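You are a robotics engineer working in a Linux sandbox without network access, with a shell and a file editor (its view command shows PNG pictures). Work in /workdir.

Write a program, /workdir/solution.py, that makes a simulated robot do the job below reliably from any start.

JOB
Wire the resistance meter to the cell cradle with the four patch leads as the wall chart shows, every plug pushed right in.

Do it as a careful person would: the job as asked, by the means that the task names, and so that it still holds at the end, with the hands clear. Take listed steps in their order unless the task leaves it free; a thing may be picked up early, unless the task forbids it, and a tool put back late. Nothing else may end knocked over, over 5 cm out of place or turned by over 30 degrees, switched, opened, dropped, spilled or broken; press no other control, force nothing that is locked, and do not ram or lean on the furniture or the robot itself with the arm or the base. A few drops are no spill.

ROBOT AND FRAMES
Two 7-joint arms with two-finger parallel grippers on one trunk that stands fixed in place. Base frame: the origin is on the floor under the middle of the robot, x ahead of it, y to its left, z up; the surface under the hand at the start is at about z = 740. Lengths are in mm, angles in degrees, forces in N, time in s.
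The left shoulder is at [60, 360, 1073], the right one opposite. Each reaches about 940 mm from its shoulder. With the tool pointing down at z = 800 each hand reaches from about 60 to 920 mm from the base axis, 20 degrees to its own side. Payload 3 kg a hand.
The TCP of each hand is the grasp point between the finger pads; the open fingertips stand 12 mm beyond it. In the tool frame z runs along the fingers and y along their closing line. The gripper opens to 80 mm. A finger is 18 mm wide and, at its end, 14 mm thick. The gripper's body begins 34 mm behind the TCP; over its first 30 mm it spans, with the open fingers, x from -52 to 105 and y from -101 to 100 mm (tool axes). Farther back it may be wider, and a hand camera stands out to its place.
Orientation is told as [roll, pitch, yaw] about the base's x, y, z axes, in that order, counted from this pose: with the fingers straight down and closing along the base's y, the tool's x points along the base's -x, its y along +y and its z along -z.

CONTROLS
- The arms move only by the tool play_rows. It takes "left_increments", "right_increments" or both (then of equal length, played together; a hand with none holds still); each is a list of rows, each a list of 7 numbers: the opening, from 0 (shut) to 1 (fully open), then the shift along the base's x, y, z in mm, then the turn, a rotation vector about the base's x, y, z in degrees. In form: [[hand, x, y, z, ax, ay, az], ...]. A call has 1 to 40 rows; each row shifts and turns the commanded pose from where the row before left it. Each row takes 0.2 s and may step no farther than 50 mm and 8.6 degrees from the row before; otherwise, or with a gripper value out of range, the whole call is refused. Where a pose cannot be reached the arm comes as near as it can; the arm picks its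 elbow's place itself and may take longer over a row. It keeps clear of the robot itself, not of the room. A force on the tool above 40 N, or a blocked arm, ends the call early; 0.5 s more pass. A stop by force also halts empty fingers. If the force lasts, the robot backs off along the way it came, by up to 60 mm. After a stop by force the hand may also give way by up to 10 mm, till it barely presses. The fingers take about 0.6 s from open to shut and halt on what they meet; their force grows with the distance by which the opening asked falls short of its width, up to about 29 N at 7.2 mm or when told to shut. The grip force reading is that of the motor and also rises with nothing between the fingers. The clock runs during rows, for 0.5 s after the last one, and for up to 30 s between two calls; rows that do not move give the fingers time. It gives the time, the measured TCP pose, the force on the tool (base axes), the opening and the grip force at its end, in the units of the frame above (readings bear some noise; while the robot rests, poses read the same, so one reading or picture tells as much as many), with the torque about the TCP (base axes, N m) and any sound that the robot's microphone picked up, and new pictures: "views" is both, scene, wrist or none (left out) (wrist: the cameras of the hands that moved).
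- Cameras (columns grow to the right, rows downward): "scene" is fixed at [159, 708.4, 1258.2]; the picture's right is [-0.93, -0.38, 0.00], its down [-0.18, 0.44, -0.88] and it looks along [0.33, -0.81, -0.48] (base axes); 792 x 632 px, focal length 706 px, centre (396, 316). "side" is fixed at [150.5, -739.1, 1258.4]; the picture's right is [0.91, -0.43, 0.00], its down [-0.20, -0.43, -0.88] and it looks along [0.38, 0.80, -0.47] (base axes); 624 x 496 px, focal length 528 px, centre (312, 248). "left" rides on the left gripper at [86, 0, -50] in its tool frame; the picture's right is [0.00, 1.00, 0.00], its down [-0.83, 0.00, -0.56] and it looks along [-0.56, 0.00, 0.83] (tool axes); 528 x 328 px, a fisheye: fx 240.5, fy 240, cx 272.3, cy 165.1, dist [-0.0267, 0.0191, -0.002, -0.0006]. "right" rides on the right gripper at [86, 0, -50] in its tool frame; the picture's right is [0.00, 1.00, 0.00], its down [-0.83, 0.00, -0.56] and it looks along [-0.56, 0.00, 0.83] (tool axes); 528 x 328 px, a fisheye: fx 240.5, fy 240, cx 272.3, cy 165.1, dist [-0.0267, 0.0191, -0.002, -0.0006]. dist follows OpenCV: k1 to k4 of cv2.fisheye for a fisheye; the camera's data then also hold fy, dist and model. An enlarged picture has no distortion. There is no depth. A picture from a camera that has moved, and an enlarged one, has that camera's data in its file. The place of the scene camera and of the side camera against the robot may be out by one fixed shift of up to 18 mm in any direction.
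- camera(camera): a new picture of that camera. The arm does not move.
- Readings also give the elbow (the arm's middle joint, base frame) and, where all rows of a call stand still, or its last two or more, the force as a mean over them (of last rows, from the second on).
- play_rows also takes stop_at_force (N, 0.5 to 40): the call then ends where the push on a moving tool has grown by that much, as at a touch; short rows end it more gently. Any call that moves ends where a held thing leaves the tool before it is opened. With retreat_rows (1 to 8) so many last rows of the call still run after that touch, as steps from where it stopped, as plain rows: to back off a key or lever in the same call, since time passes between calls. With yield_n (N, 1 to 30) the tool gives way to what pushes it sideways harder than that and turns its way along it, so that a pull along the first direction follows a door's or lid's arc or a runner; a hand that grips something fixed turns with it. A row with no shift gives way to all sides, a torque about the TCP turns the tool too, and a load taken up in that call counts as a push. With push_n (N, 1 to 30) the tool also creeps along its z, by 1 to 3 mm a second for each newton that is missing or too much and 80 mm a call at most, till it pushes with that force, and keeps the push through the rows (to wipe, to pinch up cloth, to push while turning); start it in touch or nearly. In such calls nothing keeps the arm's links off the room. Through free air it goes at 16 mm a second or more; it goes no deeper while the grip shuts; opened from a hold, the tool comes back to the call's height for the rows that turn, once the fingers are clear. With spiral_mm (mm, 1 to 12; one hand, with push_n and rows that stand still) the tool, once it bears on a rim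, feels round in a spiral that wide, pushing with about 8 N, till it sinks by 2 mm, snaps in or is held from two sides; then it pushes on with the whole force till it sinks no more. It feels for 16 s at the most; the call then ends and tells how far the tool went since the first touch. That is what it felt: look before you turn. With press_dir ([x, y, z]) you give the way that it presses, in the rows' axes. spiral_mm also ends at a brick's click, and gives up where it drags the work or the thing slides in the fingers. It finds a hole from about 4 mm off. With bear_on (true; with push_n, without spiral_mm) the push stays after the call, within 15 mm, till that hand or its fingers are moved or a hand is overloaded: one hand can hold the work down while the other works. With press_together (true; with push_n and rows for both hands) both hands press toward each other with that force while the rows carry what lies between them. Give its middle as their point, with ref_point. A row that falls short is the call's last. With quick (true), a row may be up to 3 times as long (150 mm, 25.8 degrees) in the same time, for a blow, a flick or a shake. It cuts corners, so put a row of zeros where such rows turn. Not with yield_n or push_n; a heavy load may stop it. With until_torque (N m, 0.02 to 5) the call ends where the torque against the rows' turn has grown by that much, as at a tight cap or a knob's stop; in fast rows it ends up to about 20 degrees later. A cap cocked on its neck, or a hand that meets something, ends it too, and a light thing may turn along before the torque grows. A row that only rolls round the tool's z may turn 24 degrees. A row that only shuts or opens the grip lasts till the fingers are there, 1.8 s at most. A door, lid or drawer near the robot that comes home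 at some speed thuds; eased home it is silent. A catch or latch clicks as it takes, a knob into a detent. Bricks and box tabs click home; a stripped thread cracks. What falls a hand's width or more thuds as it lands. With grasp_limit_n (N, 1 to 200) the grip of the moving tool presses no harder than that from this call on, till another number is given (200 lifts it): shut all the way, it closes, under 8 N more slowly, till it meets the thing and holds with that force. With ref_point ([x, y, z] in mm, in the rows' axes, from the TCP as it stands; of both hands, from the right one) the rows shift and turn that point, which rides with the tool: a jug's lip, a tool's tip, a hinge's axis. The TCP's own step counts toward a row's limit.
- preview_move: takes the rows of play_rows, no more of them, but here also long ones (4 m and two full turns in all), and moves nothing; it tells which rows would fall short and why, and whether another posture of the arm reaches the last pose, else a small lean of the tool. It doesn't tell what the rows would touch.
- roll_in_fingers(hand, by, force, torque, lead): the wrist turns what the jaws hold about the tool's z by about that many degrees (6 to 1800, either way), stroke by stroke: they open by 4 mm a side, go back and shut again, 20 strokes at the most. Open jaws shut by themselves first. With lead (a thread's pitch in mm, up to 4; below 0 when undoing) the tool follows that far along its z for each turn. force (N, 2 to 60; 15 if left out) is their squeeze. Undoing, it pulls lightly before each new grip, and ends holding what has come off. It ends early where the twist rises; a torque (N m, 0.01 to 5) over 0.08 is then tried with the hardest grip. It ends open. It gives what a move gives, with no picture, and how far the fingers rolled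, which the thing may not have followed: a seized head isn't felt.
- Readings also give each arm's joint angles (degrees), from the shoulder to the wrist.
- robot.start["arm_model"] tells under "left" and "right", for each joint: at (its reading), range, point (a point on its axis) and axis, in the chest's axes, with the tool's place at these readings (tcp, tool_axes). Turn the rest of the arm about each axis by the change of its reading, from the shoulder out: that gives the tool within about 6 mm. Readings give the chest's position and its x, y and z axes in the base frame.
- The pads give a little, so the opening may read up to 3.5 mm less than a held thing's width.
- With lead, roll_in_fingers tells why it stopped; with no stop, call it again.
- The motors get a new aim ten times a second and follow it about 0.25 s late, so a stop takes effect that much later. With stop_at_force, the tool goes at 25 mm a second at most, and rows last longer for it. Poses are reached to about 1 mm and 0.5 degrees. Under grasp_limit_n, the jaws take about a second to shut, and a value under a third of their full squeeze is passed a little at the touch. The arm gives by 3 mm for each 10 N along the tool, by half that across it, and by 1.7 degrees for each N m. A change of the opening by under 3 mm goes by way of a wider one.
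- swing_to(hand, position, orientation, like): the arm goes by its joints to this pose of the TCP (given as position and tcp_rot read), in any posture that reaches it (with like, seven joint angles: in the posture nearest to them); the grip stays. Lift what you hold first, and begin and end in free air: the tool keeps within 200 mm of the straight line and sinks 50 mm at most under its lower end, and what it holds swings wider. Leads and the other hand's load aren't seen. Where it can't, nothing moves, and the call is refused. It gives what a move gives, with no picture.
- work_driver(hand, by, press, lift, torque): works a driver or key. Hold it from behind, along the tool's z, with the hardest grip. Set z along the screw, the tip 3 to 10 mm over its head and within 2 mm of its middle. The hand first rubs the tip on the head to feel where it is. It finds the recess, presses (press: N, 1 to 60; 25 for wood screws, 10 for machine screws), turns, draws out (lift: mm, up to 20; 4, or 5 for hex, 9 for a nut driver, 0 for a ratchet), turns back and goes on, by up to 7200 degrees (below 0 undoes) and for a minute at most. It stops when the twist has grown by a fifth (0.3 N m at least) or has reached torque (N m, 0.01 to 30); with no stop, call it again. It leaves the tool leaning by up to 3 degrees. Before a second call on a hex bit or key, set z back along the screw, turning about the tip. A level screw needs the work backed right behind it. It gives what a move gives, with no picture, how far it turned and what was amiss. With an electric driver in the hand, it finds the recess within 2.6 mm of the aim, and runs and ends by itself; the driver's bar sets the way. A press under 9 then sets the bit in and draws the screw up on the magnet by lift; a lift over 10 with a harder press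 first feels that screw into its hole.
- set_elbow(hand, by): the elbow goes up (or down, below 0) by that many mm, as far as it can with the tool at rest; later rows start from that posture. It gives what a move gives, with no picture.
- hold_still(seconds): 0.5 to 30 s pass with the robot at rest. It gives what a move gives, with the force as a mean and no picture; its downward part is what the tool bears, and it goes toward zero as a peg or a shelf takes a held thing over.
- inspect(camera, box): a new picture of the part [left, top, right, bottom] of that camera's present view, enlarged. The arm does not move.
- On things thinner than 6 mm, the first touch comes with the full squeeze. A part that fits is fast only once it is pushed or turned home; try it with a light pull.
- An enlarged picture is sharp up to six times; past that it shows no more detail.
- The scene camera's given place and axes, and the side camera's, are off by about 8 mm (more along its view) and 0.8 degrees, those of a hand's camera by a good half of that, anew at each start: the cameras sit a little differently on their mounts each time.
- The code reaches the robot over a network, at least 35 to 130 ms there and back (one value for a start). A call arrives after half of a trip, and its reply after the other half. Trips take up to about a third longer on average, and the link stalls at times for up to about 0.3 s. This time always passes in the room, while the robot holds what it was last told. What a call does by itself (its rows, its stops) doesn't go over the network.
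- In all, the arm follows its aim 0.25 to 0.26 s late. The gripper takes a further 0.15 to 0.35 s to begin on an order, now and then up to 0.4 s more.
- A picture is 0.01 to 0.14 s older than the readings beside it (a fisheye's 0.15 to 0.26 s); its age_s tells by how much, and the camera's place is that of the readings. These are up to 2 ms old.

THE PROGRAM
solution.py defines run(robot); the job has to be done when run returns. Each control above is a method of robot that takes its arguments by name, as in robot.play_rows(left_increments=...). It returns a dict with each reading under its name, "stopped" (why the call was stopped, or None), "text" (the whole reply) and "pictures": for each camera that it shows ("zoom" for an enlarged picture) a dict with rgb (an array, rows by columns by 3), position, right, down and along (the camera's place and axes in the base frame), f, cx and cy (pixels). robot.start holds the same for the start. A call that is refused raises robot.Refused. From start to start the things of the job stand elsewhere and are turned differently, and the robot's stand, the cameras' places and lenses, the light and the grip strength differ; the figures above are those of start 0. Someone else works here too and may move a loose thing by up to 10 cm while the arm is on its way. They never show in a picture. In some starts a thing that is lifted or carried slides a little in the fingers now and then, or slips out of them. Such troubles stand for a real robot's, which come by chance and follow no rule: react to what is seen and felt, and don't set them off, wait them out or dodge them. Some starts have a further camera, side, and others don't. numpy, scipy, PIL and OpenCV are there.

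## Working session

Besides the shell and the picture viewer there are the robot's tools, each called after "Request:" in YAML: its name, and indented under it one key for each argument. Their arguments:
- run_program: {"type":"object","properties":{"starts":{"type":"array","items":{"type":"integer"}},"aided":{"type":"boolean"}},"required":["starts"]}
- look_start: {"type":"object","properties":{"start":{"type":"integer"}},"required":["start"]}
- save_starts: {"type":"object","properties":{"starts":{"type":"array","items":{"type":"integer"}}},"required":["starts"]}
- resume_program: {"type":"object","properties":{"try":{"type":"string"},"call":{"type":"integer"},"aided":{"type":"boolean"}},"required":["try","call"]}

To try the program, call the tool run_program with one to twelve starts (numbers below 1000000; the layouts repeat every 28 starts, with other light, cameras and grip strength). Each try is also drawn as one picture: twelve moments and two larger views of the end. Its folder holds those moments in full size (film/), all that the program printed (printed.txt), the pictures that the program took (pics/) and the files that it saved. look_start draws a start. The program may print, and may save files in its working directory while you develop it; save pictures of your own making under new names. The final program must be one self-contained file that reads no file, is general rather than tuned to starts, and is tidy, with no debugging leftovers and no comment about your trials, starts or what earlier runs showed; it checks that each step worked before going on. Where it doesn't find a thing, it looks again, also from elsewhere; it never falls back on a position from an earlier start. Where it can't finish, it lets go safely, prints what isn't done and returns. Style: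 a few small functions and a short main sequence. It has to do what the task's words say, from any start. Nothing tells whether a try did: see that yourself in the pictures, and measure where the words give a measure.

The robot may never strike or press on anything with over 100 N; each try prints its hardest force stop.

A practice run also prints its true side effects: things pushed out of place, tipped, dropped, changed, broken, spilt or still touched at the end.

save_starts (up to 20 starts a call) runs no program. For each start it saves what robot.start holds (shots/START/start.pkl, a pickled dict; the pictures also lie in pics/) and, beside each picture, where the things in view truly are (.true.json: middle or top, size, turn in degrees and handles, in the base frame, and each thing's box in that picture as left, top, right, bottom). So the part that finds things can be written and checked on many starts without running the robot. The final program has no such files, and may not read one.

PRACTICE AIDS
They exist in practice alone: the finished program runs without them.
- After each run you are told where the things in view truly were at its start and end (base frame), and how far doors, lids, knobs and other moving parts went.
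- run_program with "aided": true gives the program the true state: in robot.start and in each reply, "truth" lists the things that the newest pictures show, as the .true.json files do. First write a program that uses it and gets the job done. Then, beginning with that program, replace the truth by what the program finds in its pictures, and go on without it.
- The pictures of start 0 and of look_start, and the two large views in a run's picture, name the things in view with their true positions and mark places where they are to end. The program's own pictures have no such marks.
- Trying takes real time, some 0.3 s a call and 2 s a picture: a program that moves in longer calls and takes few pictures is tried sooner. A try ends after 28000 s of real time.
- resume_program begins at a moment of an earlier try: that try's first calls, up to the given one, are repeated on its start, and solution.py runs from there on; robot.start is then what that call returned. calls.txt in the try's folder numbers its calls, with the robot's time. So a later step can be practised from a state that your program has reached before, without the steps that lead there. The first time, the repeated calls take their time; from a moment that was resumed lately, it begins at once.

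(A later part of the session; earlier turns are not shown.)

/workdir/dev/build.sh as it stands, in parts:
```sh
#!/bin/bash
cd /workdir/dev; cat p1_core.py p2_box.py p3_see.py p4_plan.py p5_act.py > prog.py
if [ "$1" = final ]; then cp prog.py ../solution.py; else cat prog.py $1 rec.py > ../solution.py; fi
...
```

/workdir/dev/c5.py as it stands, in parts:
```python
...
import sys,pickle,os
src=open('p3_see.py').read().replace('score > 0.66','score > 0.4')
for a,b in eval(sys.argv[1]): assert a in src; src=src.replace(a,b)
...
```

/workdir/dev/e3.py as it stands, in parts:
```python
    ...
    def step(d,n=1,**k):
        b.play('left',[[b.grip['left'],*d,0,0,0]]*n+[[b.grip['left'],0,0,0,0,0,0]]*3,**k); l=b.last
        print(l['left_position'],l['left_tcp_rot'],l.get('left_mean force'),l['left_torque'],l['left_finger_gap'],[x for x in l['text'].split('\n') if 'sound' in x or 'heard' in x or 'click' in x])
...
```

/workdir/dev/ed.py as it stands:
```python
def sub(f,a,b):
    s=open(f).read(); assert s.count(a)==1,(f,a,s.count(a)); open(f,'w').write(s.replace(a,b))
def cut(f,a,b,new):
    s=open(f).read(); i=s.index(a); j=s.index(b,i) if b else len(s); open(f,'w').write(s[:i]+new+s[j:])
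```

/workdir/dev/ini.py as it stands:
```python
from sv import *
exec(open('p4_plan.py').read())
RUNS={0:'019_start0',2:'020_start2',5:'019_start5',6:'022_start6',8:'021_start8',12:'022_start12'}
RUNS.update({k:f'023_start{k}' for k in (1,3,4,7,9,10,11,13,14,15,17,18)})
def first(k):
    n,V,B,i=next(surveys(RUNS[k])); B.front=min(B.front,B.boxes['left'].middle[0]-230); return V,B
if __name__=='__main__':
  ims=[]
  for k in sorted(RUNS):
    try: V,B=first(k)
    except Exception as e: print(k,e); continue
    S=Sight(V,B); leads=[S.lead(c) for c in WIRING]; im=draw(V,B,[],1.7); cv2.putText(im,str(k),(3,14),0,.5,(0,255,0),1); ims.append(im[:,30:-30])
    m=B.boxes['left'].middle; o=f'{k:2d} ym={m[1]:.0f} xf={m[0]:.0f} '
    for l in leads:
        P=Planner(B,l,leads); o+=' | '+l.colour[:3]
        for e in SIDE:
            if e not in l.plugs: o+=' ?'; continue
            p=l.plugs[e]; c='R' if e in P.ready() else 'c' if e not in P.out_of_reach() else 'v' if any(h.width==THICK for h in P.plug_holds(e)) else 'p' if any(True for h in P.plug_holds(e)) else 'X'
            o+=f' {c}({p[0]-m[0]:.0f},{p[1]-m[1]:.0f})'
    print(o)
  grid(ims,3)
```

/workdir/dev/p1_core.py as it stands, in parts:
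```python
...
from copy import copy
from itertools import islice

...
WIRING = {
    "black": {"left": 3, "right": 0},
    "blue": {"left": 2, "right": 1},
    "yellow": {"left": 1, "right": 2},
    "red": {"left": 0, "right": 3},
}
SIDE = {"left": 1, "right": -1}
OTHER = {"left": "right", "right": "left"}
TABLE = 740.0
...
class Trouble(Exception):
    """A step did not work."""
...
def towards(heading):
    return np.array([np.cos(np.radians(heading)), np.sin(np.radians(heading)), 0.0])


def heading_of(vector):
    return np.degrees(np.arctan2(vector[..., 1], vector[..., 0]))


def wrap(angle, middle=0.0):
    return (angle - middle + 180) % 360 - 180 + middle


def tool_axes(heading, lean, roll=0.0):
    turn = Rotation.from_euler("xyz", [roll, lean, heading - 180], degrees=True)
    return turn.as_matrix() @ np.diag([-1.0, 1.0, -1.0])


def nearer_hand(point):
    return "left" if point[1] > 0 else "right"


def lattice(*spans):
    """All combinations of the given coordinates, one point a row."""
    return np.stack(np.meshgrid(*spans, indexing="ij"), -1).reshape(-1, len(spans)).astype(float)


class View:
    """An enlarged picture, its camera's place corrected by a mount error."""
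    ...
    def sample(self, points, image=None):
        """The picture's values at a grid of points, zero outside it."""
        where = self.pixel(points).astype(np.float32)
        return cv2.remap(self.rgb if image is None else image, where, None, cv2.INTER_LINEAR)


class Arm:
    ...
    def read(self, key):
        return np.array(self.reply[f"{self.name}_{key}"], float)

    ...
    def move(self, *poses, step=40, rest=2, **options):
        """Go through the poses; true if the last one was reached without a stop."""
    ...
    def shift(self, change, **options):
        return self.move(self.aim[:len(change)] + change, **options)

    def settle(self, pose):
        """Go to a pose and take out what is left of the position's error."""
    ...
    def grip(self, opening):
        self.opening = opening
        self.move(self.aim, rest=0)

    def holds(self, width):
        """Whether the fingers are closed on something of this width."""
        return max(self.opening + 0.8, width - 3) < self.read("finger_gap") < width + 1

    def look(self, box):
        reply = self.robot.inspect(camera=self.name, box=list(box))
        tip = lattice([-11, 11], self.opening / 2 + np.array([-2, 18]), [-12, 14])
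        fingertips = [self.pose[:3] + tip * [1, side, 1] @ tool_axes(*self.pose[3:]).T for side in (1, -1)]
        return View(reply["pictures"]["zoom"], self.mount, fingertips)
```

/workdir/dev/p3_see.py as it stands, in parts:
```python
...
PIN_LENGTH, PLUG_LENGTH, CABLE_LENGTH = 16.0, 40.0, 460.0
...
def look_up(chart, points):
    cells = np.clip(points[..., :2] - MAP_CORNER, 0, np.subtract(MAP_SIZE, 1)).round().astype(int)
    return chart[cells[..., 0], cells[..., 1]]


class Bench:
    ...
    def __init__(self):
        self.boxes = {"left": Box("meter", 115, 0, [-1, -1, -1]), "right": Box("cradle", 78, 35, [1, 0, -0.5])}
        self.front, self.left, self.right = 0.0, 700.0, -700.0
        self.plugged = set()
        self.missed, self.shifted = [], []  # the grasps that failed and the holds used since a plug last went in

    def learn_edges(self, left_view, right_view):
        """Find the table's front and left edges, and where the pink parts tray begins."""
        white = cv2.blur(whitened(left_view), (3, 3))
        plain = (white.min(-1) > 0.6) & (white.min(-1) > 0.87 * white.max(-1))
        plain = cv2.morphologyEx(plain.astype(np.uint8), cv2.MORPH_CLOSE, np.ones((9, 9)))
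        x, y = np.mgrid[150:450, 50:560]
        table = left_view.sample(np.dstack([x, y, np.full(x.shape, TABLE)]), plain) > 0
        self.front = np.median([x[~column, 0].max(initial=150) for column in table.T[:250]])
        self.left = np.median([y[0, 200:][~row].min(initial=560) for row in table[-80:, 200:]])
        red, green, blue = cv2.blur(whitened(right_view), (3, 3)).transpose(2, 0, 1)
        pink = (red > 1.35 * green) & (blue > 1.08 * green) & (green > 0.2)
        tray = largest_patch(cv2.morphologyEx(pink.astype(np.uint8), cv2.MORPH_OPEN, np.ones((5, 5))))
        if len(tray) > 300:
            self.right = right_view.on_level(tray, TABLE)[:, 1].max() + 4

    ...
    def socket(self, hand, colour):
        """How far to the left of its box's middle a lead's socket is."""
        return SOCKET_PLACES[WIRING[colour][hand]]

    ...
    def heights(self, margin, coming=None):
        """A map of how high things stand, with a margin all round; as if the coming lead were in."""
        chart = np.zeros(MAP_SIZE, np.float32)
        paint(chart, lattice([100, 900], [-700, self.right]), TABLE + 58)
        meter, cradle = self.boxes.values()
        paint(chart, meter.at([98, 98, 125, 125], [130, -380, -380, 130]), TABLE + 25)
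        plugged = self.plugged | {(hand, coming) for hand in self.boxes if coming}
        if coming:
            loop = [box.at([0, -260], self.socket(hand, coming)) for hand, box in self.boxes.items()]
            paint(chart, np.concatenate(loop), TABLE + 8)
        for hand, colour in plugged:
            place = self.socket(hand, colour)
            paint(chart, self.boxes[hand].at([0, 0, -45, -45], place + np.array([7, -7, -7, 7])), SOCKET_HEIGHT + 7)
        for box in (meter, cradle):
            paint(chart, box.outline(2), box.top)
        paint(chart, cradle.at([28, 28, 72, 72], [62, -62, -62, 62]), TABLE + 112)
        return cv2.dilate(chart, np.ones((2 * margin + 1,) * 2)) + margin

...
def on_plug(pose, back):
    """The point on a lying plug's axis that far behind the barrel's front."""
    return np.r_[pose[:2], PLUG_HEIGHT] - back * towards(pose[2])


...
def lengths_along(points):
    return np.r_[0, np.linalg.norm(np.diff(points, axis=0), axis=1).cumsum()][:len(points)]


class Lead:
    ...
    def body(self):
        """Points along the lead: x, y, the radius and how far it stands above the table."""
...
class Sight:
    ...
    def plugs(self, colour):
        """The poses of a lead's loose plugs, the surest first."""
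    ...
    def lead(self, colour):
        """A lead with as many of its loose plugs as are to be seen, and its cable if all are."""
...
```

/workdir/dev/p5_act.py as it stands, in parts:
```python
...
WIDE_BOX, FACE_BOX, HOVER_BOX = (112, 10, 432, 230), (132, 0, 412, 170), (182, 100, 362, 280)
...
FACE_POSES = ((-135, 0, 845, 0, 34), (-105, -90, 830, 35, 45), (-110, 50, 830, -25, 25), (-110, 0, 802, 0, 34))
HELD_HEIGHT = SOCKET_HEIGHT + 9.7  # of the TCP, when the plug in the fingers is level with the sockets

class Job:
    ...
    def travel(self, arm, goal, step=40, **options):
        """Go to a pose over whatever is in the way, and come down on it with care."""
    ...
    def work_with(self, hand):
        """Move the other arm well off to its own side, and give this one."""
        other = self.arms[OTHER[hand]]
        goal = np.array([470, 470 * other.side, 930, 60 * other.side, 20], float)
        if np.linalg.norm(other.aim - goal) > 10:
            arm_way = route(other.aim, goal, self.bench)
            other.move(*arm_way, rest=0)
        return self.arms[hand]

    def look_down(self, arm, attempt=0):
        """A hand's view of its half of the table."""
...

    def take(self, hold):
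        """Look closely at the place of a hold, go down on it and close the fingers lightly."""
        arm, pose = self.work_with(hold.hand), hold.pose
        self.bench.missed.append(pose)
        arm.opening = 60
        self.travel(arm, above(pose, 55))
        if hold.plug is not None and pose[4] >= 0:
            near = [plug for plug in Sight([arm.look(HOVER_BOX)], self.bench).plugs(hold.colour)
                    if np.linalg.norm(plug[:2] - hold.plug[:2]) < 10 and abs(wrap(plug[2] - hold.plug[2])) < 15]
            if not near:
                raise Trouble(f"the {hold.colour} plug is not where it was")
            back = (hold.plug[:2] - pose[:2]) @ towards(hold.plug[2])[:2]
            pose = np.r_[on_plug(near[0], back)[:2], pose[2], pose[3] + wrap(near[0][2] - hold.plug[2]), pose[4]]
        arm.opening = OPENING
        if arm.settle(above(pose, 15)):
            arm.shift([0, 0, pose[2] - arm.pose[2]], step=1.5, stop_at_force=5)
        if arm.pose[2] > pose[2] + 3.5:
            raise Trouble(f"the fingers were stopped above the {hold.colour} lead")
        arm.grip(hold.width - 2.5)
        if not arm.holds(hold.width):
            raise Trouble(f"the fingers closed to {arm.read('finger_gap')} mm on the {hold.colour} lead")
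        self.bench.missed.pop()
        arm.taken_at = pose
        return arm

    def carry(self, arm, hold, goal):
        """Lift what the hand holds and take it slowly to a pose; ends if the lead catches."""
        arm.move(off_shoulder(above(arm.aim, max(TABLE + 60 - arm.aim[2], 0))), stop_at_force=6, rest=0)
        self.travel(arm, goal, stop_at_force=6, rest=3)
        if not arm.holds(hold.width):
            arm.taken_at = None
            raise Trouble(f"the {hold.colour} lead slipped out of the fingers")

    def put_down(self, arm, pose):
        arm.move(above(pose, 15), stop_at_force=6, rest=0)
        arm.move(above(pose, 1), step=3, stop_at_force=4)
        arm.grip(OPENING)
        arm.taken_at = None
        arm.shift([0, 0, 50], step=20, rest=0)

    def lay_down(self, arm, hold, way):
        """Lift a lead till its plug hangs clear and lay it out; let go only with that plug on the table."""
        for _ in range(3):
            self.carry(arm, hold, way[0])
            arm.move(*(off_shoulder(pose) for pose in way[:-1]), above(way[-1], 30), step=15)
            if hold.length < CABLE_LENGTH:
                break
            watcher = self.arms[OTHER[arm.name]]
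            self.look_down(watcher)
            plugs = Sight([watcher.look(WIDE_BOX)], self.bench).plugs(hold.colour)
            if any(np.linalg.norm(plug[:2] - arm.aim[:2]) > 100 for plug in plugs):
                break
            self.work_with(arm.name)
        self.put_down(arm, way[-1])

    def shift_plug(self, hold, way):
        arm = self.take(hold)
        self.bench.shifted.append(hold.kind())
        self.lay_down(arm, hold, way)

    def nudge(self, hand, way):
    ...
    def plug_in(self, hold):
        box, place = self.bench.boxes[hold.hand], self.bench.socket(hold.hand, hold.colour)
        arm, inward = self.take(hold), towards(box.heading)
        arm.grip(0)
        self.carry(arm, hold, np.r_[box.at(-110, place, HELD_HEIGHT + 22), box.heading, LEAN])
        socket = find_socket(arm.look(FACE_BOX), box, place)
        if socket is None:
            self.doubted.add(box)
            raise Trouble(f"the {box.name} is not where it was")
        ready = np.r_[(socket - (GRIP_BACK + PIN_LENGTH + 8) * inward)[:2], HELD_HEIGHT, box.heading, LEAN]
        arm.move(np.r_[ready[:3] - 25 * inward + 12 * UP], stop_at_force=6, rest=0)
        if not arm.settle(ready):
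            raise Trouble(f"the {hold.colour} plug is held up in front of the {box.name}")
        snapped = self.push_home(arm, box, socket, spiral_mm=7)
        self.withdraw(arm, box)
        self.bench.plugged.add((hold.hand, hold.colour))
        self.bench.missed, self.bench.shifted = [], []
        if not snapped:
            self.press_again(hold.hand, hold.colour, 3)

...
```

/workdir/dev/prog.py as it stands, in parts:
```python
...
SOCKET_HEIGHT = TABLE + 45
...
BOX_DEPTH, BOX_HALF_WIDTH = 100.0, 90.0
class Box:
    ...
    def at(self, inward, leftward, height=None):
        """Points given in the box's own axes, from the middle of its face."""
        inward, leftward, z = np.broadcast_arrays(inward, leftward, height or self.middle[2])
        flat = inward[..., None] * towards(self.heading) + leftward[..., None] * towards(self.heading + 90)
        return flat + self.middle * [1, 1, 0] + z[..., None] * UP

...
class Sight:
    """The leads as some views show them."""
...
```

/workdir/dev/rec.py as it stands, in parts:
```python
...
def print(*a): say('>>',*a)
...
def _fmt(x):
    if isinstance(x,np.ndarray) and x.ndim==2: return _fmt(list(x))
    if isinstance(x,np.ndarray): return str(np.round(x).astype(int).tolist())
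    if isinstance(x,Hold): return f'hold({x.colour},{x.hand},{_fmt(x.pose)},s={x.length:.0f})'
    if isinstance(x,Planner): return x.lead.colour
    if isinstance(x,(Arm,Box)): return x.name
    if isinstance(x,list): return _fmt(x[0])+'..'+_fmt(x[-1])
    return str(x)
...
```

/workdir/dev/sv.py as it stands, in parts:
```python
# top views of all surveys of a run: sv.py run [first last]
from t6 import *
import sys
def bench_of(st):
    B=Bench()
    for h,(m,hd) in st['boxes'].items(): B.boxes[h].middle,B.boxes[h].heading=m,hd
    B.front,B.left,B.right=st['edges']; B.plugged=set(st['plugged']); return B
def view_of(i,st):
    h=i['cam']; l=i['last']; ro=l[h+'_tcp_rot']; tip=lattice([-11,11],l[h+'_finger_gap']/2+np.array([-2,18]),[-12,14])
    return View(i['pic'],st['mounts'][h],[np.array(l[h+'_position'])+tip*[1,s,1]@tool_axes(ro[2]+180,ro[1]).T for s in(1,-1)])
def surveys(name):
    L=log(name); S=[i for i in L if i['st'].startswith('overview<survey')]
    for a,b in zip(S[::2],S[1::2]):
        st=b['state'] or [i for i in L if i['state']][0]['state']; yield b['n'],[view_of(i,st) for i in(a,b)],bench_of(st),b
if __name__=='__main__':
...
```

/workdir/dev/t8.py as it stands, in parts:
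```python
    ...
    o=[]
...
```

```bash
cd /workdir/dev; cat > p4_plan.py <<'E'


# ---------------------------------------------------------------- planning

LEAN, GRIP_BACK, OPENING = 34.0, 20.0, 20.0
THICK, THIN = 12.0, 4.0  # the width of a barrel, and of a pin or a cable
HAND_BLOCKS = (  # x, y and z spans in the tool's frame
    ((-26, 26), (-102, 102), (-50, -34)), ((-32, 32), (-102, 102), (-105, -50)),
    ((-52, -26), (-45, 45), (-105, -34)), ((26, 106), (-25, 25), (-100, -36)),
    ((-50, 50), (-50, 50), (-220, -105)), ((-10, 10), (-40, 40), (-34, -8)), ((-9, 9), (-25, 25), (-8, 12)),
)
HAND = np.concatenate([lattice(*(np.linspace(a, b, int(b - a) // 12 + 2) for a, b in block))
                       for block in HAND_BLOCKS])
# The hand's way in laying a hanging lead down: how far from the plug and how high, in lengths of lead.
LAYING = np.array([[0.08, 0.9], [0.3, 0.82], [0.6, 0.66], [0.8, 0.45], [0.94, 0.21], [1.01, 0.0]])


def hand_fits(pose, heights):
    points = pose[:3] + HAND @ tool_axes(*pose[3:]).T
    return bool((points[:, 2] > look_up(heights, points)).all())


def above(pose, height):
    return pose + [0, 0, height, 0, 0]


def from_shoulder(pose, side):
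    """The wrist's place as seen from the shoulder."""
    return pose[:3] - 210 * tool_axes(*pose[3:])[:, 2] - [60, 360 * side, 1073]


def off_shoulder(pose):
    """The pose, moved ahead if it is too close to a shoulder for the arm to fold."""
    least = np.interp(pose[2], [815, 900], [np.interp(pose[4], [0, LEAN], [305, 245]), 310])
    ahead, aside, up = from_shoulder(pose, np.sign(pose[1]))
    return pose + [max(np.sqrt(max(least ** 2 - aside ** 2 - up ** 2, 0)) - ahead, 0), 0, 0, 0, 0]


def in_range(pose, hand):
    return -45 < SIDE[hand] * pose[3] < 165 and np.linalg.norm(from_shoulder(pose, SIDE[hand])) < 760


def route(start, goal, bench):
    """Poses that lead from start to the goal or over it, no higher than needed to clear everything."""
    heights = bench.heights(10)
    for level in (TABLE, TABLE + 90, TABLE + 150):
        first, last = (np.r_[pose[:2], max(pose[2], level), pose[3:]] for pose in (start, goal))
        change = last - first
        count = int(max(np.linalg.norm(change[:3]) / 38, np.hypot(*change[3:]) / 7.8)) + 2
        way = [off_shoulder(pose) for pose in np.linspace(first, last, count)]
        if all(hand_fits(pose, heights) for pose in way[1:]):
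            break
    return way


def grasp_pose(point, heading, lean, gap):
    """The pose in which the fingertips end that far above the table."""
    tips = 12 * np.cos(np.radians(lean)) + 9 * abs(np.sin(np.radians(lean)))
    return np.r_[point[:2], TABLE + tips + gap, heading, lean]


def finger_room(pose, others, half_width=OPENING / 2 + 14):
    """How far the fingertips stay from the other leads as they close."""
    offset = others[:, :2] - pose[:2]
    along = np.abs(offset @ towards(pose[3])[:2]) - 9
    across = np.abs(offset @ towards(pose[3] + 90)[:2]) - half_width
    return (np.hypot(np.maximum(along, 0), np.maximum(across, 0)) - others[:, 2]).min(initial=100)


def caught_at(lead, box):
    """How far behind the box's face a cable passes its feet, and the hand on whose side that is."""
    offset = lead.cable - box.middle
    inward, leftward = offset @ towards(box.heading), offset @ towards(box.heading + 90)
    depths = {hand: inward[(np.abs(side * leftward - BOX_HALF_WIDTH + 6) < 3) & (inward < BOX_DEPTH)].max(initial=-100)
              for hand, side in SIDE.items()}
    return max(depths.values()), max(depths, key=depths.get)


class Hold:
    """A way to take hold of a lead, that far along it from the plug that is to be moved."""

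    def __init__(self, colour, hand, pose, width, plug=None, length=0.0, turned=0.0):
        self.colour, self.hand, self.pose, self.width = colour, hand, pose, width
        self.plug, self.length, self.turned, self.opening = plug, length, turned, OPENING

    def kind(self):
        return self.colour, self.hand, self.width, self.length > PLUG_LENGTH

    def swept(self, distance):
        """This hold, made that much nearer to the robot: the far finger sweeps the plug along as it closes."""
        hold, across = copy(self), towards(self.pose[3] + 90)
        hold.pose = self.pose - np.r_[distance * np.sign(across[0]) * across, 0, 0]
        hold.opening = OPENING + 2 * distance
        return hold

    def room(self, others):
        return finger_room(self.pose, others, self.opening / 2 + 14)


class Planner:
    """Chooses grasps and places for one lead among the others.

    A step that it offers is the name of a method of Job with its arguments.
    """

    def __init__(self, bench, lead, leads):
        self.bench, self.lead = bench, lead
        self.others = np.concatenate([other.body() for other in leads if other is not lead])
        self.tall = self.others[self.others[:, 3] > 6]
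        self.heights = bench.heights(4)

    def usable(self, pose, hand, heights):
        raised = above(pose, 45)
        return (in_range(pose, hand) and SIDE[hand] * pose[1] > -130 and off_shoulder(raised)[0] < raised[0] + 10
                and self.bench.holds(pose, 3) and hand_fits(pose, heights))

    def fitted(self, hold, heights):
        """The hold, swept no farther than is needed for the hand to clear the boxes; None if it cannot."""
        holds = map(hold.swept, (0, 6, 12, 20, 28) if hold.width == THICK else (0,))
        return next((hold for hold in holds if self.usable(hold.pose, hold.hand, heights)), None)

    def untried(self, hold):
        missed = any(np.abs(hold.pose - pose)[[0, 1, 3, 4]].max() < 6 for pose in self.bench.missed)
        return not missed and self.bench.shifted.count(hold.kind()) < 2

    def plugging_hold(self, end, plug, heights):
        """The hold from which a lying plug can be pushed into its socket, or None."""
        if plug is None:
            return None
        pose = grasp_pose(on_plug(plug, GRIP_BACK), wrap(plug[2], 60 * SIDE[end]), LEAN, 1.2)
        return self.fitted(Hold(self.lead.colour, end, pose, THICK, plug), heights)

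    def in_reach(self, heights):
        """The holds for plugging in, by the end, as far as the hand has room for them."""
        holds = {end: self.plugging_hold(end, self.lead.plugs.get(end), heights) for end in self.lead.ends}
        return {end: hold for end, hold in holds.items() if hold}

    def holds_at(self, point, direction, width, heights):
        """The holds that close across the lead at a point."""
        hand = nearer_hand(point)
        turned = 180 * (abs(wrap(direction - 70 * SIDE[hand])) > 90)
        leans, gap = ((15, 30, 0, -15), 1.2) if width == THICK else ((0, 15, -15), 0.2)
        poses = [grasp_pose(point, wrap(direction + turned, 60 * SIDE[hand]), lean, gap) for lean in leans]
        holds = [self.fitted(Hold(self.lead.colour, hand, pose, width, turned=turned), heights) for pose in poses]
        return sorted(filter(None, holds), key=lambda hold: hold.opening)

    def plug_holds(self, end, width, heights):
        """Holds on a plug's barrel or its pin; the fingertips stay above cables that lie beside it."""
        plug = self.lead.plugs.get(end)
        for back in () if plug is None else (13, 5, 22) if width == THICK else (-10,):
            for hold in self.holds_at(on_plug(plug, back), plug[2], width, heights):
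                if hold.room(self.tall) > 1 and finger_room(hold.pose, self.others, 2) > 0:
                    hold.pose = hold.pose if hold.room(self.others) > 2 else above(hold.pose, 2)
                    hold.plug, hold.length = plug, back
                    yield hold

    def cable_holds(self, end):
        cable = self.lead.cable[::SIDE[end]]
        lengths = PLUG_LENGTH + lengths_along(cable)
        for i in range(8, len(cable) - 8, 10):
            if lengths[i] < 400 and cable[i, 2] < TABLE + 4:
                for hold in self.holds_at(cable[i], heading_of(cable[i - 6] - cable[i + 6]), THIN, self.heights)[:1]:
                    hold.length = lengths[i]
                    if hold.room(self.others) > 3:
                        yield hold

    def holds(self, end):
        """The holds by which this plug can be moved: its barrel, the other plug's barrel, or its pin."""
        yield from self.plug_holds(end, THICK, self.heights)
        for hold in self.plug_holds(OTHER[end], THICK, self.heights):
            hold.length, hold.turned = CABLE_LENGTH + 2 * PLUG_LENGTH - hold.length, 180 - hold.turned
            yield hold
        yield from self.plug_holds(end, THIN, self.heights)

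    def can_be_lifted(self, heights):
        return any(hold for end in self.lead.plugs for hold in self.plug_holds(end, THICK, heights))

    def tail(self, end):
        """Where the cable leaves this end's plug; None if that is not seen."""
        if end in self.lead.plugs:
            return on_plug(self.lead.plugs[end], PLUG_LENGTH)
        if end not in self.lead.ends:
            return self.bench.boxes[end].at(-PLUG_LENGTH - 30, self.bench.socket(end, self.lead.colour))
        return None

    def pull(self, end, points, length):
        """How far the other end is drawn along while a place that far from this plug goes by the points.

        Below zero, it is the slack that is left.
        """
        tail, free = self.tail(OTHER[end]), CABLE_LENGTH + PLUG_LENGTH - length
        if tail is None or free < 0:
            return 0.0
        return np.linalg.norm(np.array(points)[:, :3] - tail, axis=1).max() - 0.93 * free

    def laying_cost(self, end, hold, spot, way):
        """What speaks against laying a plug at a spot: leads close by, a drag, a bent cable, the table's edge."""
        exact, loose = hold.length < PLUG_LENGTH, OTHER[end] in self.lead.ends
        barrel, other, pull = on_plug(spot, GRIP_BACK), self.tail(OTHER[end]), self.pull(end, way, hold.length)
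        if pull > 0 and not loose:
            return np.inf
        natural = 90 * SIDE[end] if other is None or hold.length > CABLE_LENGTH else heading_of(barrel - other)
        grasp = np.r_[barrel, spot[2]]
        wants = [(grasp, self.others, 10, 6), (grasp, self.tall, 15, 3)] if exact else [
            (grasp, self.others, 30, 1.5), (grasp, self.tall, 40, 2), (way[-1], self.others, 12, 3), (way[-1], self.tall, 20, 3)]
        cost = sum(weight * max(room - finger_room(pose, things), 0) for pose, things, room, weight in wants)
        cost += max(0.6 * pull, -0.15 * pull * loose) + 0.4 * abs(wrap(spot[2] - natural))
        return cost + 0.03 * np.linalg.norm(way[-1][:2] - hold.pose[:2]) + 0.3 * abs(self.bench.front + 85 - spot[0])

    def laying(self, end, hold, stretch):
        """The hand's way that lifts this plug clear and lays it down in a free place, or None.

        High up, the hand tips forward so as to reach across.
        """
        side, bench, length = SIDE[end], self.bench, hold.length
        exact, choices = length < PLUG_LENGTH, []
        steps = [(length, 40 if exact else length + 35), (length, 0)]
        if length > 100:
            steps = [(40, min(length + 35, 520)), *(length * LAYING * [stretch, 1])]
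        for spot in lattice(np.arange(bench.front + (25 if exact else 65), bench.boxes[end].middle[0] - 50, 10),
                            side * np.arange(0, 440, 15), side * np.array([100, 90, 80, 60, 35, 10])):
            heading = wrap(spot[2] + hold.turned, 60 * SIDE[hold.hand])
            way = [np.r_[on_plug(spot, back)[:2], hold.pose[2] + up, heading, hold.pose[4] - max(up - 100, 0) / 9.5]
                   for back, up in steps]
            if bench.holds(on_plug(spot, -PIN_LENGTH), 20 if exact else 35) and bench.holds(way[-1], 25 if exact else 42):
                choices.append((self.laying_cost(end, hold, spot, way), spot, way))
        later, now = bench.heights(20 if exact else 30), bench.heights(10)
        for cost, spot, way in sorted(choices, key=lambda choice: choice[0]):
            if (cost < np.inf and in_range(way[0], hold.hand) and self.usable(way[-1], hold.hand, now)
                    and self.plugging_hold(end, spot, later)):
                return way
        return None

    def shifting(self, end, holds=None):
        """Steps that bring this plug to a free place."""
        for hold in islice(filter(self.untried, holds or self.holds(end)), 12):
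            way = self.laying(end, hold, 1.0) or self.laying(end, hold, 0.9)
            if way:
                yield "shift_plug", hold, way

    def unhooking(self):
        """Steps that free the cable from behind or under a box's feet."""
        box = max(self.bench.boxes.values(), key=lambda box: caught_at(self.lead, box))
        depth, end = caught_at(self.lead, box)
        if depth > (-10 if self.lead.colour in self.bench.snagged else 7):
            holds = (hold for hold in chain(self.holds(end), self.cable_holds(end)) if hold.length < 150)
            for _, hold, way in self.shifting(end, holds):
                if hold.hand == end:
                    yield "unhook", box, hold, way

    def plugging(self):
        """Steps towards plugging this lead in, once both ends are in reach; the end that drags the other least first."""
        def drag(end):
            before = self.bench.boxes[end].at(-110, self.bench.socket(end, self.lead.colour))
            return self.pull(end, [before], GRIP_BACK)

        holds = self.in_reach(self.heights)
        shifts = [next(self.shifting(end), None) for end in self.lead.ends if end not in holds]
        yield from sorted(filter(None, shifts), key=lambda step: -step[1].length)
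        for end in [] if shifts else sorted(holds, key=drag):
            if holds[end].room(self.others) > 0.5 and self.untried(holds[end]):
                yield "plug_in", holds[end]
            yield from self.shifting(end)
        if len(self.lead.ends) == 1:
            yield "unplug", OTHER[self.lead.ends[0]], self.lead.colour

    def nudging(self):
        """Steps that push a plug back by its pin, so that the one beside it comes free."""
        for plug in self.lead.plugs.values():
            crowded = finger_room(np.r_[on_plug(plug, GRIP_BACK), plug[2]], self.tall) < 2
            for aside in (12, -12) if crowded else ():
                for hold in self.holds_at(on_plug(plug, -36) + aside * towards(plug[2] + 90), plug[2], THIN, self.heights):
                    way = np.linspace(hold.pose, hold.pose - np.r_[54 * towards(plug[2]), 0, 0], 4) + [0, 0, 1.3, 0, 0]
                    rooms = [finger_room(place, self.tall, 16) for place in way] + [finger_room(way[0], self.others, 16)]
                    if min(rooms) > 0 and self.usable(way[-1], hold.hand, self.heights):
                        yield "nudge", hold.hand, way

    def urgency(self, planners):
        """Sorts the leads: the one begun, then those that lie handy and leave the others so."""
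        after = self.bench.heights(4, self.lead.colour)
        others = [other for other in planners if other is not self]
        cut_off = sum(other.can_be_lifted(self.heights) and not other.can_be_lifted(after) for other in others)
        covered = sum(len(other.in_reach(self.heights)) - len(other.in_reach(after)) for other in others)
        holds = self.in_reach(self.heights).values()
        handy = len(holds) + 0.6 * sum(hold.room(self.others) > 0.5 for hold in holds)
        return len(self.lead.ends), cut_off, 0.5 * covered - handy


def next_steps(bench, leads):
    """What could be done next, the best first."""
    planners = [Planner(bench, lead, leads) for lead in leads if lead.ends]
    planners = sorted(planners, key=lambda planner: planner.urgency(planners))
    for offer in (Planner.unhooking, Planner.plugging, Planner.nudging):
        for planner in planners:
            yield from offer(planner)
    for planner in planners:
        for end in planner.lead.ends:
            yield from planner.shifting(end, planner.cable_holds(end))
E
python3 - <<'E'
from ed import *
sub('p1_core.py','from itertools import islice','from itertools import chain, islice')
sub('p3_see.py','''        self.missed, self.shifted = [], []  # the grasps that failed and the holds used since a plug last went in
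''','''        self.missed, self.shifted = [], []  # the grasps that failed and the holds used since a plug last went in
        self.snagged = set()  # the leads that would not come along
''')
sub('p3_see.py','''        plain = cv2.morphologyEx(plain.astype(np.uint8), cv2.MORPH_CLOSE, np.ones((9, 9)))
        x, y = np.mgrid[150:450, 50:560]
        table = left_view.sample(np.dstack([x, y, np.full(x.shape, TABLE)]), plain) > 0
''','''        x, y = np.mgrid[150:450, 50:560]
        table = left_view.sample(np.dstack([x, y, np.full(x.shape, TABLE)]), plain.astype(np.uint8))
        table = cv2.morphologyEx(table, cv2.MORPH_CLOSE, np.ones((31, 9))) > 0
''')
sub('p3_see.py','''            loop = [box.at([0, -260], self.socket(hand, coming)) for hand, box in self.boxes.items()]''',
'''            loop = [box.at([0, -260], self.socket(hand, coming) + 10 * SIDE[hand]) for hand, box in self.boxes.items()]''')
E
cat > ed2.py <<'E'
from sv import *
import glob
for f in sorted(glob.glob('/workdir/runs/0[12][0-9]_*/log.pkl')):
    name=f.split('/')[-2]; L=log(name); S=[i for i in L if i['st'].startswith('overview<spot_cradle<calib')]; st=[i for i in L if i.get('state') and i['state']['edges'][0]>0]
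    if len(S)<2 or not st: continue
    st=st[0]['state']; B=bench_of(st); V=[View(i['pic'],st['mounts'][i['cam']]) for i in S[:2]]; B.learn_edges(*V); m=B.boxes['left'].middle
    print(name,round(B.front-m[0]),round(st['edges'][0]-m[0]),'|',round(B.left-m[1]),round(st['edges'][1]-m[1]),'|',round(B.right-m[1]),end='   ;  ')
E
python3 ed2.py
```

```text
020_start17 -233 -232 | 410 404 | -486   ;  020_start2 -234 -233 | 403 397 | -483   ;  020_start8 -233 -233 | 401 394 | -484   ;  022_start12 -234 -234 | 357 357 | -486   ;  022_start17 -233 -231 | 409 404 | -485   ;  022_start18 -236 -236 | 409 408 | -484   ;  022_start6 -235 -234 | 409 409 | -486   ;  023_start1 -235 -235 | 411 411 | -483   ;  023_start10 -235 -235 | 410 409 | -483   ;  023_start11 -235 -235 | 411 411 | -484   ;  023_start13 -234 -234 | 407 397 | -483   ;  023_start14 -233 -64 | 411 410 | -486   ;  023_start15 -233 -193 | 408 408 | -485   ;  023_start17 -235 -235 | 411 405 | -484   ;  023_start18 -233 -233 | 409 409 | -484   ;  023_start3 -234 -234 | 409 409 | -484   ;  023_start4 -236 -236 | 412 411 | -484   ;  023_start7 -235 -235 | 410 409 | -485   ;  023_start9 -233 -234 | 350 358 | -485   ;  
```

```bash
cd /workdir/dev; python3 - <<'E'
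from ed import *
f='p4_plan.py'
sub(f,'''        missed = any(np.abs(hold.pose - pose)[[0, 1, 3, 4]].max() < 6 for pose in self.bench.missed)
        return not missed and self.bench.shifted.count(hold.kind()) < 2
''','''        return all(np.abs(hold.pose - pose)[[0, 1, 3, 4]].max() > 6 for pose in self.bench.missed)
''')
sub(f,'''        for hold in islice(filter(self.untried, holds or self.holds(end)), 12):
''','''        fresh = (hold for hold in holds or self.holds(end) if self.bench.shifted.count(hold.kind()) < 2)
        for hold in islice(filter(self.untried, fresh), 12):
''')
sub('p1_core.py','''        return max(self.opening + 0.8, width - 3) < self.read("finger_gap") < width + 1''','''        return width - 2.5 < self.read("finger_gap") < width + 1''')
f='p5_act.py'
sub(f,'HELD_HEIGHT = SOCKET_HEIGHT + 9.7','HELD_HEIGHT = SOCKET_HEIGHT + 10')
sub(f,'''        goal = np.array([470, 470 * other.side, 930, 60 * other.side, 20], float)
        if np.linalg.norm(other.aim - goal) > 10:
            arm_way = route(other.aim, goal, self.bench)
            other.move(*arm_way, rest=0)''','''        goal = np.array([400, 610 * other.side, 950, 60 * other.side, 20], float)
        if np.linalg.norm(other.aim - goal) > 10:
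            other.move(*route(other.aim, goal, self.bench), rest=0)''')
cut(f,'    def take(self, hold):','    def put_down','''    def take(self, hold):
        """Look closely at the place of a hold, go down on it and close the fingers; on thin things only lightly."""
        arm, pose = self.work_with(hold.hand), hold.pose
        self.bench.missed.append(pose)
        arm.opening = max(hold.opening, 60)
        self.travel(arm, above(pose, 55))
        if hold.plug is not None and pose[4] >= 0:
            near = [plug for plug in Sight([arm.look(HOVER_BOX)], self.bench).plugs(hold.colour)
                    if np.linalg.norm(plug[:2] - hold.plug[:2]) < 10 and abs(wrap(plug[2] - hold.plug[2])) < 15]
            if not near:
                raise Trouble(f"the {hold.colour} plug is not where it was")
            turn = wrap(near[0][2] - hold.plug[2])
            offset = Rotation.from_euler("z", turn, degrees=True).apply(pose[:3] - on_plug(hold.plug, 0))
            pose = np.r_[on_plug(near[0], 0) + offset, pose[3] + turn, pose[4]]
        arm.opening = hold.opening
        if arm.settle(above(pose, 15)):
            arm.shift([0, 0, pose[2] - arm.pose[2]], step=1.5, stop_at_force=5)
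        if arm.pose[2] > pose[2] + 3:
            raise Trouble(f"the fingers were stopped above the {hold.colour} lead")
        arm.grip(max(hold.width - 4, 2))
        if not arm.holds(hold.width):
            raise Trouble(f"the fingers closed to {arm.read('finger_gap')} mm on the {hold.colour} lead")
        if hold.width == THICK:
            arm.grip(0)
        self.bench.missed.pop()
        arm.taken_at = pose
        return arm

    def carry(self, arm, hold, goal):
        """Lift what the hand holds and take it slowly to a pose; ends if the lead catches."""
        self.bench.snagged.add(hold.colour)
        arm.move(off_shoulder(above(arm.aim, max(TABLE + 60 - arm.aim[2], 0))), stop_at_force=6, rest=0)
        self.travel(arm, goal, stop_at_force=6, rest=3)
        if not arm.holds(hold.width):
            arm.taken_at = None
            raise Trouble(f"the {hold.colour} lead slipped out of the fingers")
        self.bench.snagged.remove(hold.colour)

''')
cut(f,'    def lay_down','    def shift_plug','''    def lay_down(self, arm, hold, way):
        """Lift a lead till its plug hangs clear and lay it out; let go only with that plug on the table.

        A whole lead is first drawn out from under the others, towards the hand's own side.
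        """
        whole = hold.length > CABLE_LENGTH
        for _ in range(3):
            self.carry(arm, hold, np.r_[way[0][0], 330 * arm.side, way[0][2:]] if whole else way[0])
            arm.move(*map(off_shoulder, way[:-1]), above(way[-1], 30), step=15)
            if not whole:
                break
            watcher = self.arms[OTHER[arm.name]]
            self.look_down(watcher)
            plugs = Sight([watcher.look(WIDE_BOX)], self.bench).plugs(hold.colour)
            if any(np.linalg.norm(plug[:2] - arm.aim[:2]) > 100 for plug in plugs):
                break
            self.work_with(arm.name)
        self.put_down(arm, way[-1])

''')
sub(f,'''        arm, inward = self.take(hold), towards(box.heading)
        arm.grip(0)
''','''        arm, inward = self.take(hold), towards(box.heading)
''')
sub('rec.py',"s={x.length:.0f})'","s={x.length:.0f},o{x.opening:.0f})'")
sub('t8.py',"s={x.length:.0f})'","s={x.length:.0f},o{x.opening:.0f})'")
cut('ini.py',"if __name__",None,'''if __name__=='__main__':
  from t8 import fmt as _f
  import t8; t8.Hold=Hold; t8.Box=Box
  for k in sorted(RUNS):
    V,B=first(k); t=time.time()
    S=Sight(V,B); leads=[S.lead(c) for c in WIRING]
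    m=B.boxes['left'].middle; o=f'{k:2d} '
    for l in leads:
        P=Planner(B,l,leads); o+='|'+l.colour[:3]; H=P.in_reach(P.heights)
        for e in SIDE:
            if e not in l.plugs: o+=' ?'; continue
            c=('R' if H[e].room(P.others)>.5 else 'c')+f'{(H[e].opening-20)/2:.0f}' if e in H else 'v' if any(P.plug_holds(e,THICK,P.heights)) else 'p' if any(P.plug_holds(e,THIN,P.heights)) else 'X'
            o+=f' {c:3s}'
    t1=time.time(); s=next(next_steps(B,leads),['none']); print(o,_f(s),round(time.time()-t1,1))
''')
E
./build.sh; python3 ini.py
```

```text
 0 |bla v   R28|blu R0  X  |yel R0  R0 |red R0  c6  plug_in hold(yellow,right,[351, -326, 756, -88, 34],s=0,o20) 0.1
 1 |bla c0  R0 |blu X   v  |yel R0  R0 |red R0  X   plug_in hold(yellow,left,[277, 252, 756, 92, 34],s=0,o20) 0.3
 2 |bla R0  c0 |blu X   R0 |yel c0  R0 |red R0  R28 plug_in hold(red,left,[304, 319, 756, 90, 34],s=0,o20) 0.2
 3 |bla R0  R0 |blu p   X  |yel R6  c28|red c6  v   plug_in hold(black,right,[346, -320, 756, -92, 34],s=0,o20) 0.3
 4 |bla R20 R0 |blu v   X  |yel R0  R0 |red c20 R28 plug_in hold(black,left,[445, 299, 756, 80, 34],s=0,o60) 0.2
 5 |bla p   v  |blu R0  X  |yel R0  R0 |red v   X   plug_in hold(yellow,left,[380, 300, 756, 90, 34],s=0,o20) 0.2
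 6 |bla R0  R0 |blu R20 X  |yel R0  c0 |red c28 c28 unhook meter hold(blue,left,[539, 304, 755, 80, 15],s=13,o20) [339, 257, 795, 100, 15]..[339, 257, 755, 100, 15] 0.6
 7 |bla X   v  |blu R0  X  |yel R0  R0 |red v   c28 plug_in hold(yellow,left,[404, 305, 756, 82, 34],s=0,o20) 0.2
 8 |bla R0  R0 |blu v   p  |yel R0  R0 |red R0  c12 unhook cradle hold(blue,right,[487, -301, 754, -104, 15],s=-10,o20) [335, -246, 794, -35, 15]..[335, -246, 754, -35, 15] 0.5
 9 |bla R0  X  |blu R28 X  |yel R0  R0 |red c28 c20 plug_in hold(yellow,left,[398, 314, 756, 93, 34],s=0,o20) 0.1
10 |bla R0  R0 |blu v   X  |yel R0  R0 |red R0  c28 plug_in hold(black,left,[339, 280, 756, 96, 34],s=0,o20) 0.1
11 |bla v   v  |blu v   X  |yel R0  R0 |red R0  R0  plug_in hold(red,left,[342, 267, 756, 94, 34],s=0,o20) 0.1
12 |bla v   v  |blu X   v  |yel R0  R0 |red R0  c12 unhook cradle hold(blue,right,[469, -230, 755, -112, 15],s=13,o20) [338, -182, 795, -100, 15]..[338, -182, 755, -100, 15] 0.6
13 |bla R0  R0 |blu X   R0 |yel R0  R0 |red R0  c20 plug_in hold(black,right,[353, -279, 756, -84, 34],s=0,o20) 0.2
14 |bla R0  R0 |blu v   R28|yel R0  c0 |red R0  c20 plug_in hold(black,left,[363, 203, 756, 82, 34],s=0,o20) 0.1
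15 |bla R0  R0 |blu R0  X  |yel R0  c0 |red c20 c20 plug_in hold(black,right,[347, -349, 756, -91, 34],s=0,o20) 0.1
17 |bla R0  R0 |blu X   v  |yel R0  R0 |red R6  c28 unhook cradle hold(blue,right,[499, -317, 755, -95, 15],s=13,o20) [356, -287, 795, -100, 15]..[356, -287, 755, -100, 15] 0.8
18 |bla R0  R0 |blu p   v  |yel R0  R0 |red R0  c12 unhook cradle hold(blue,right,[516, -357, 755, -76, 15],s=5,o76) [339, -310, 795, -100, 15]..[339, -310, 755, -100, 15] 0.6
```

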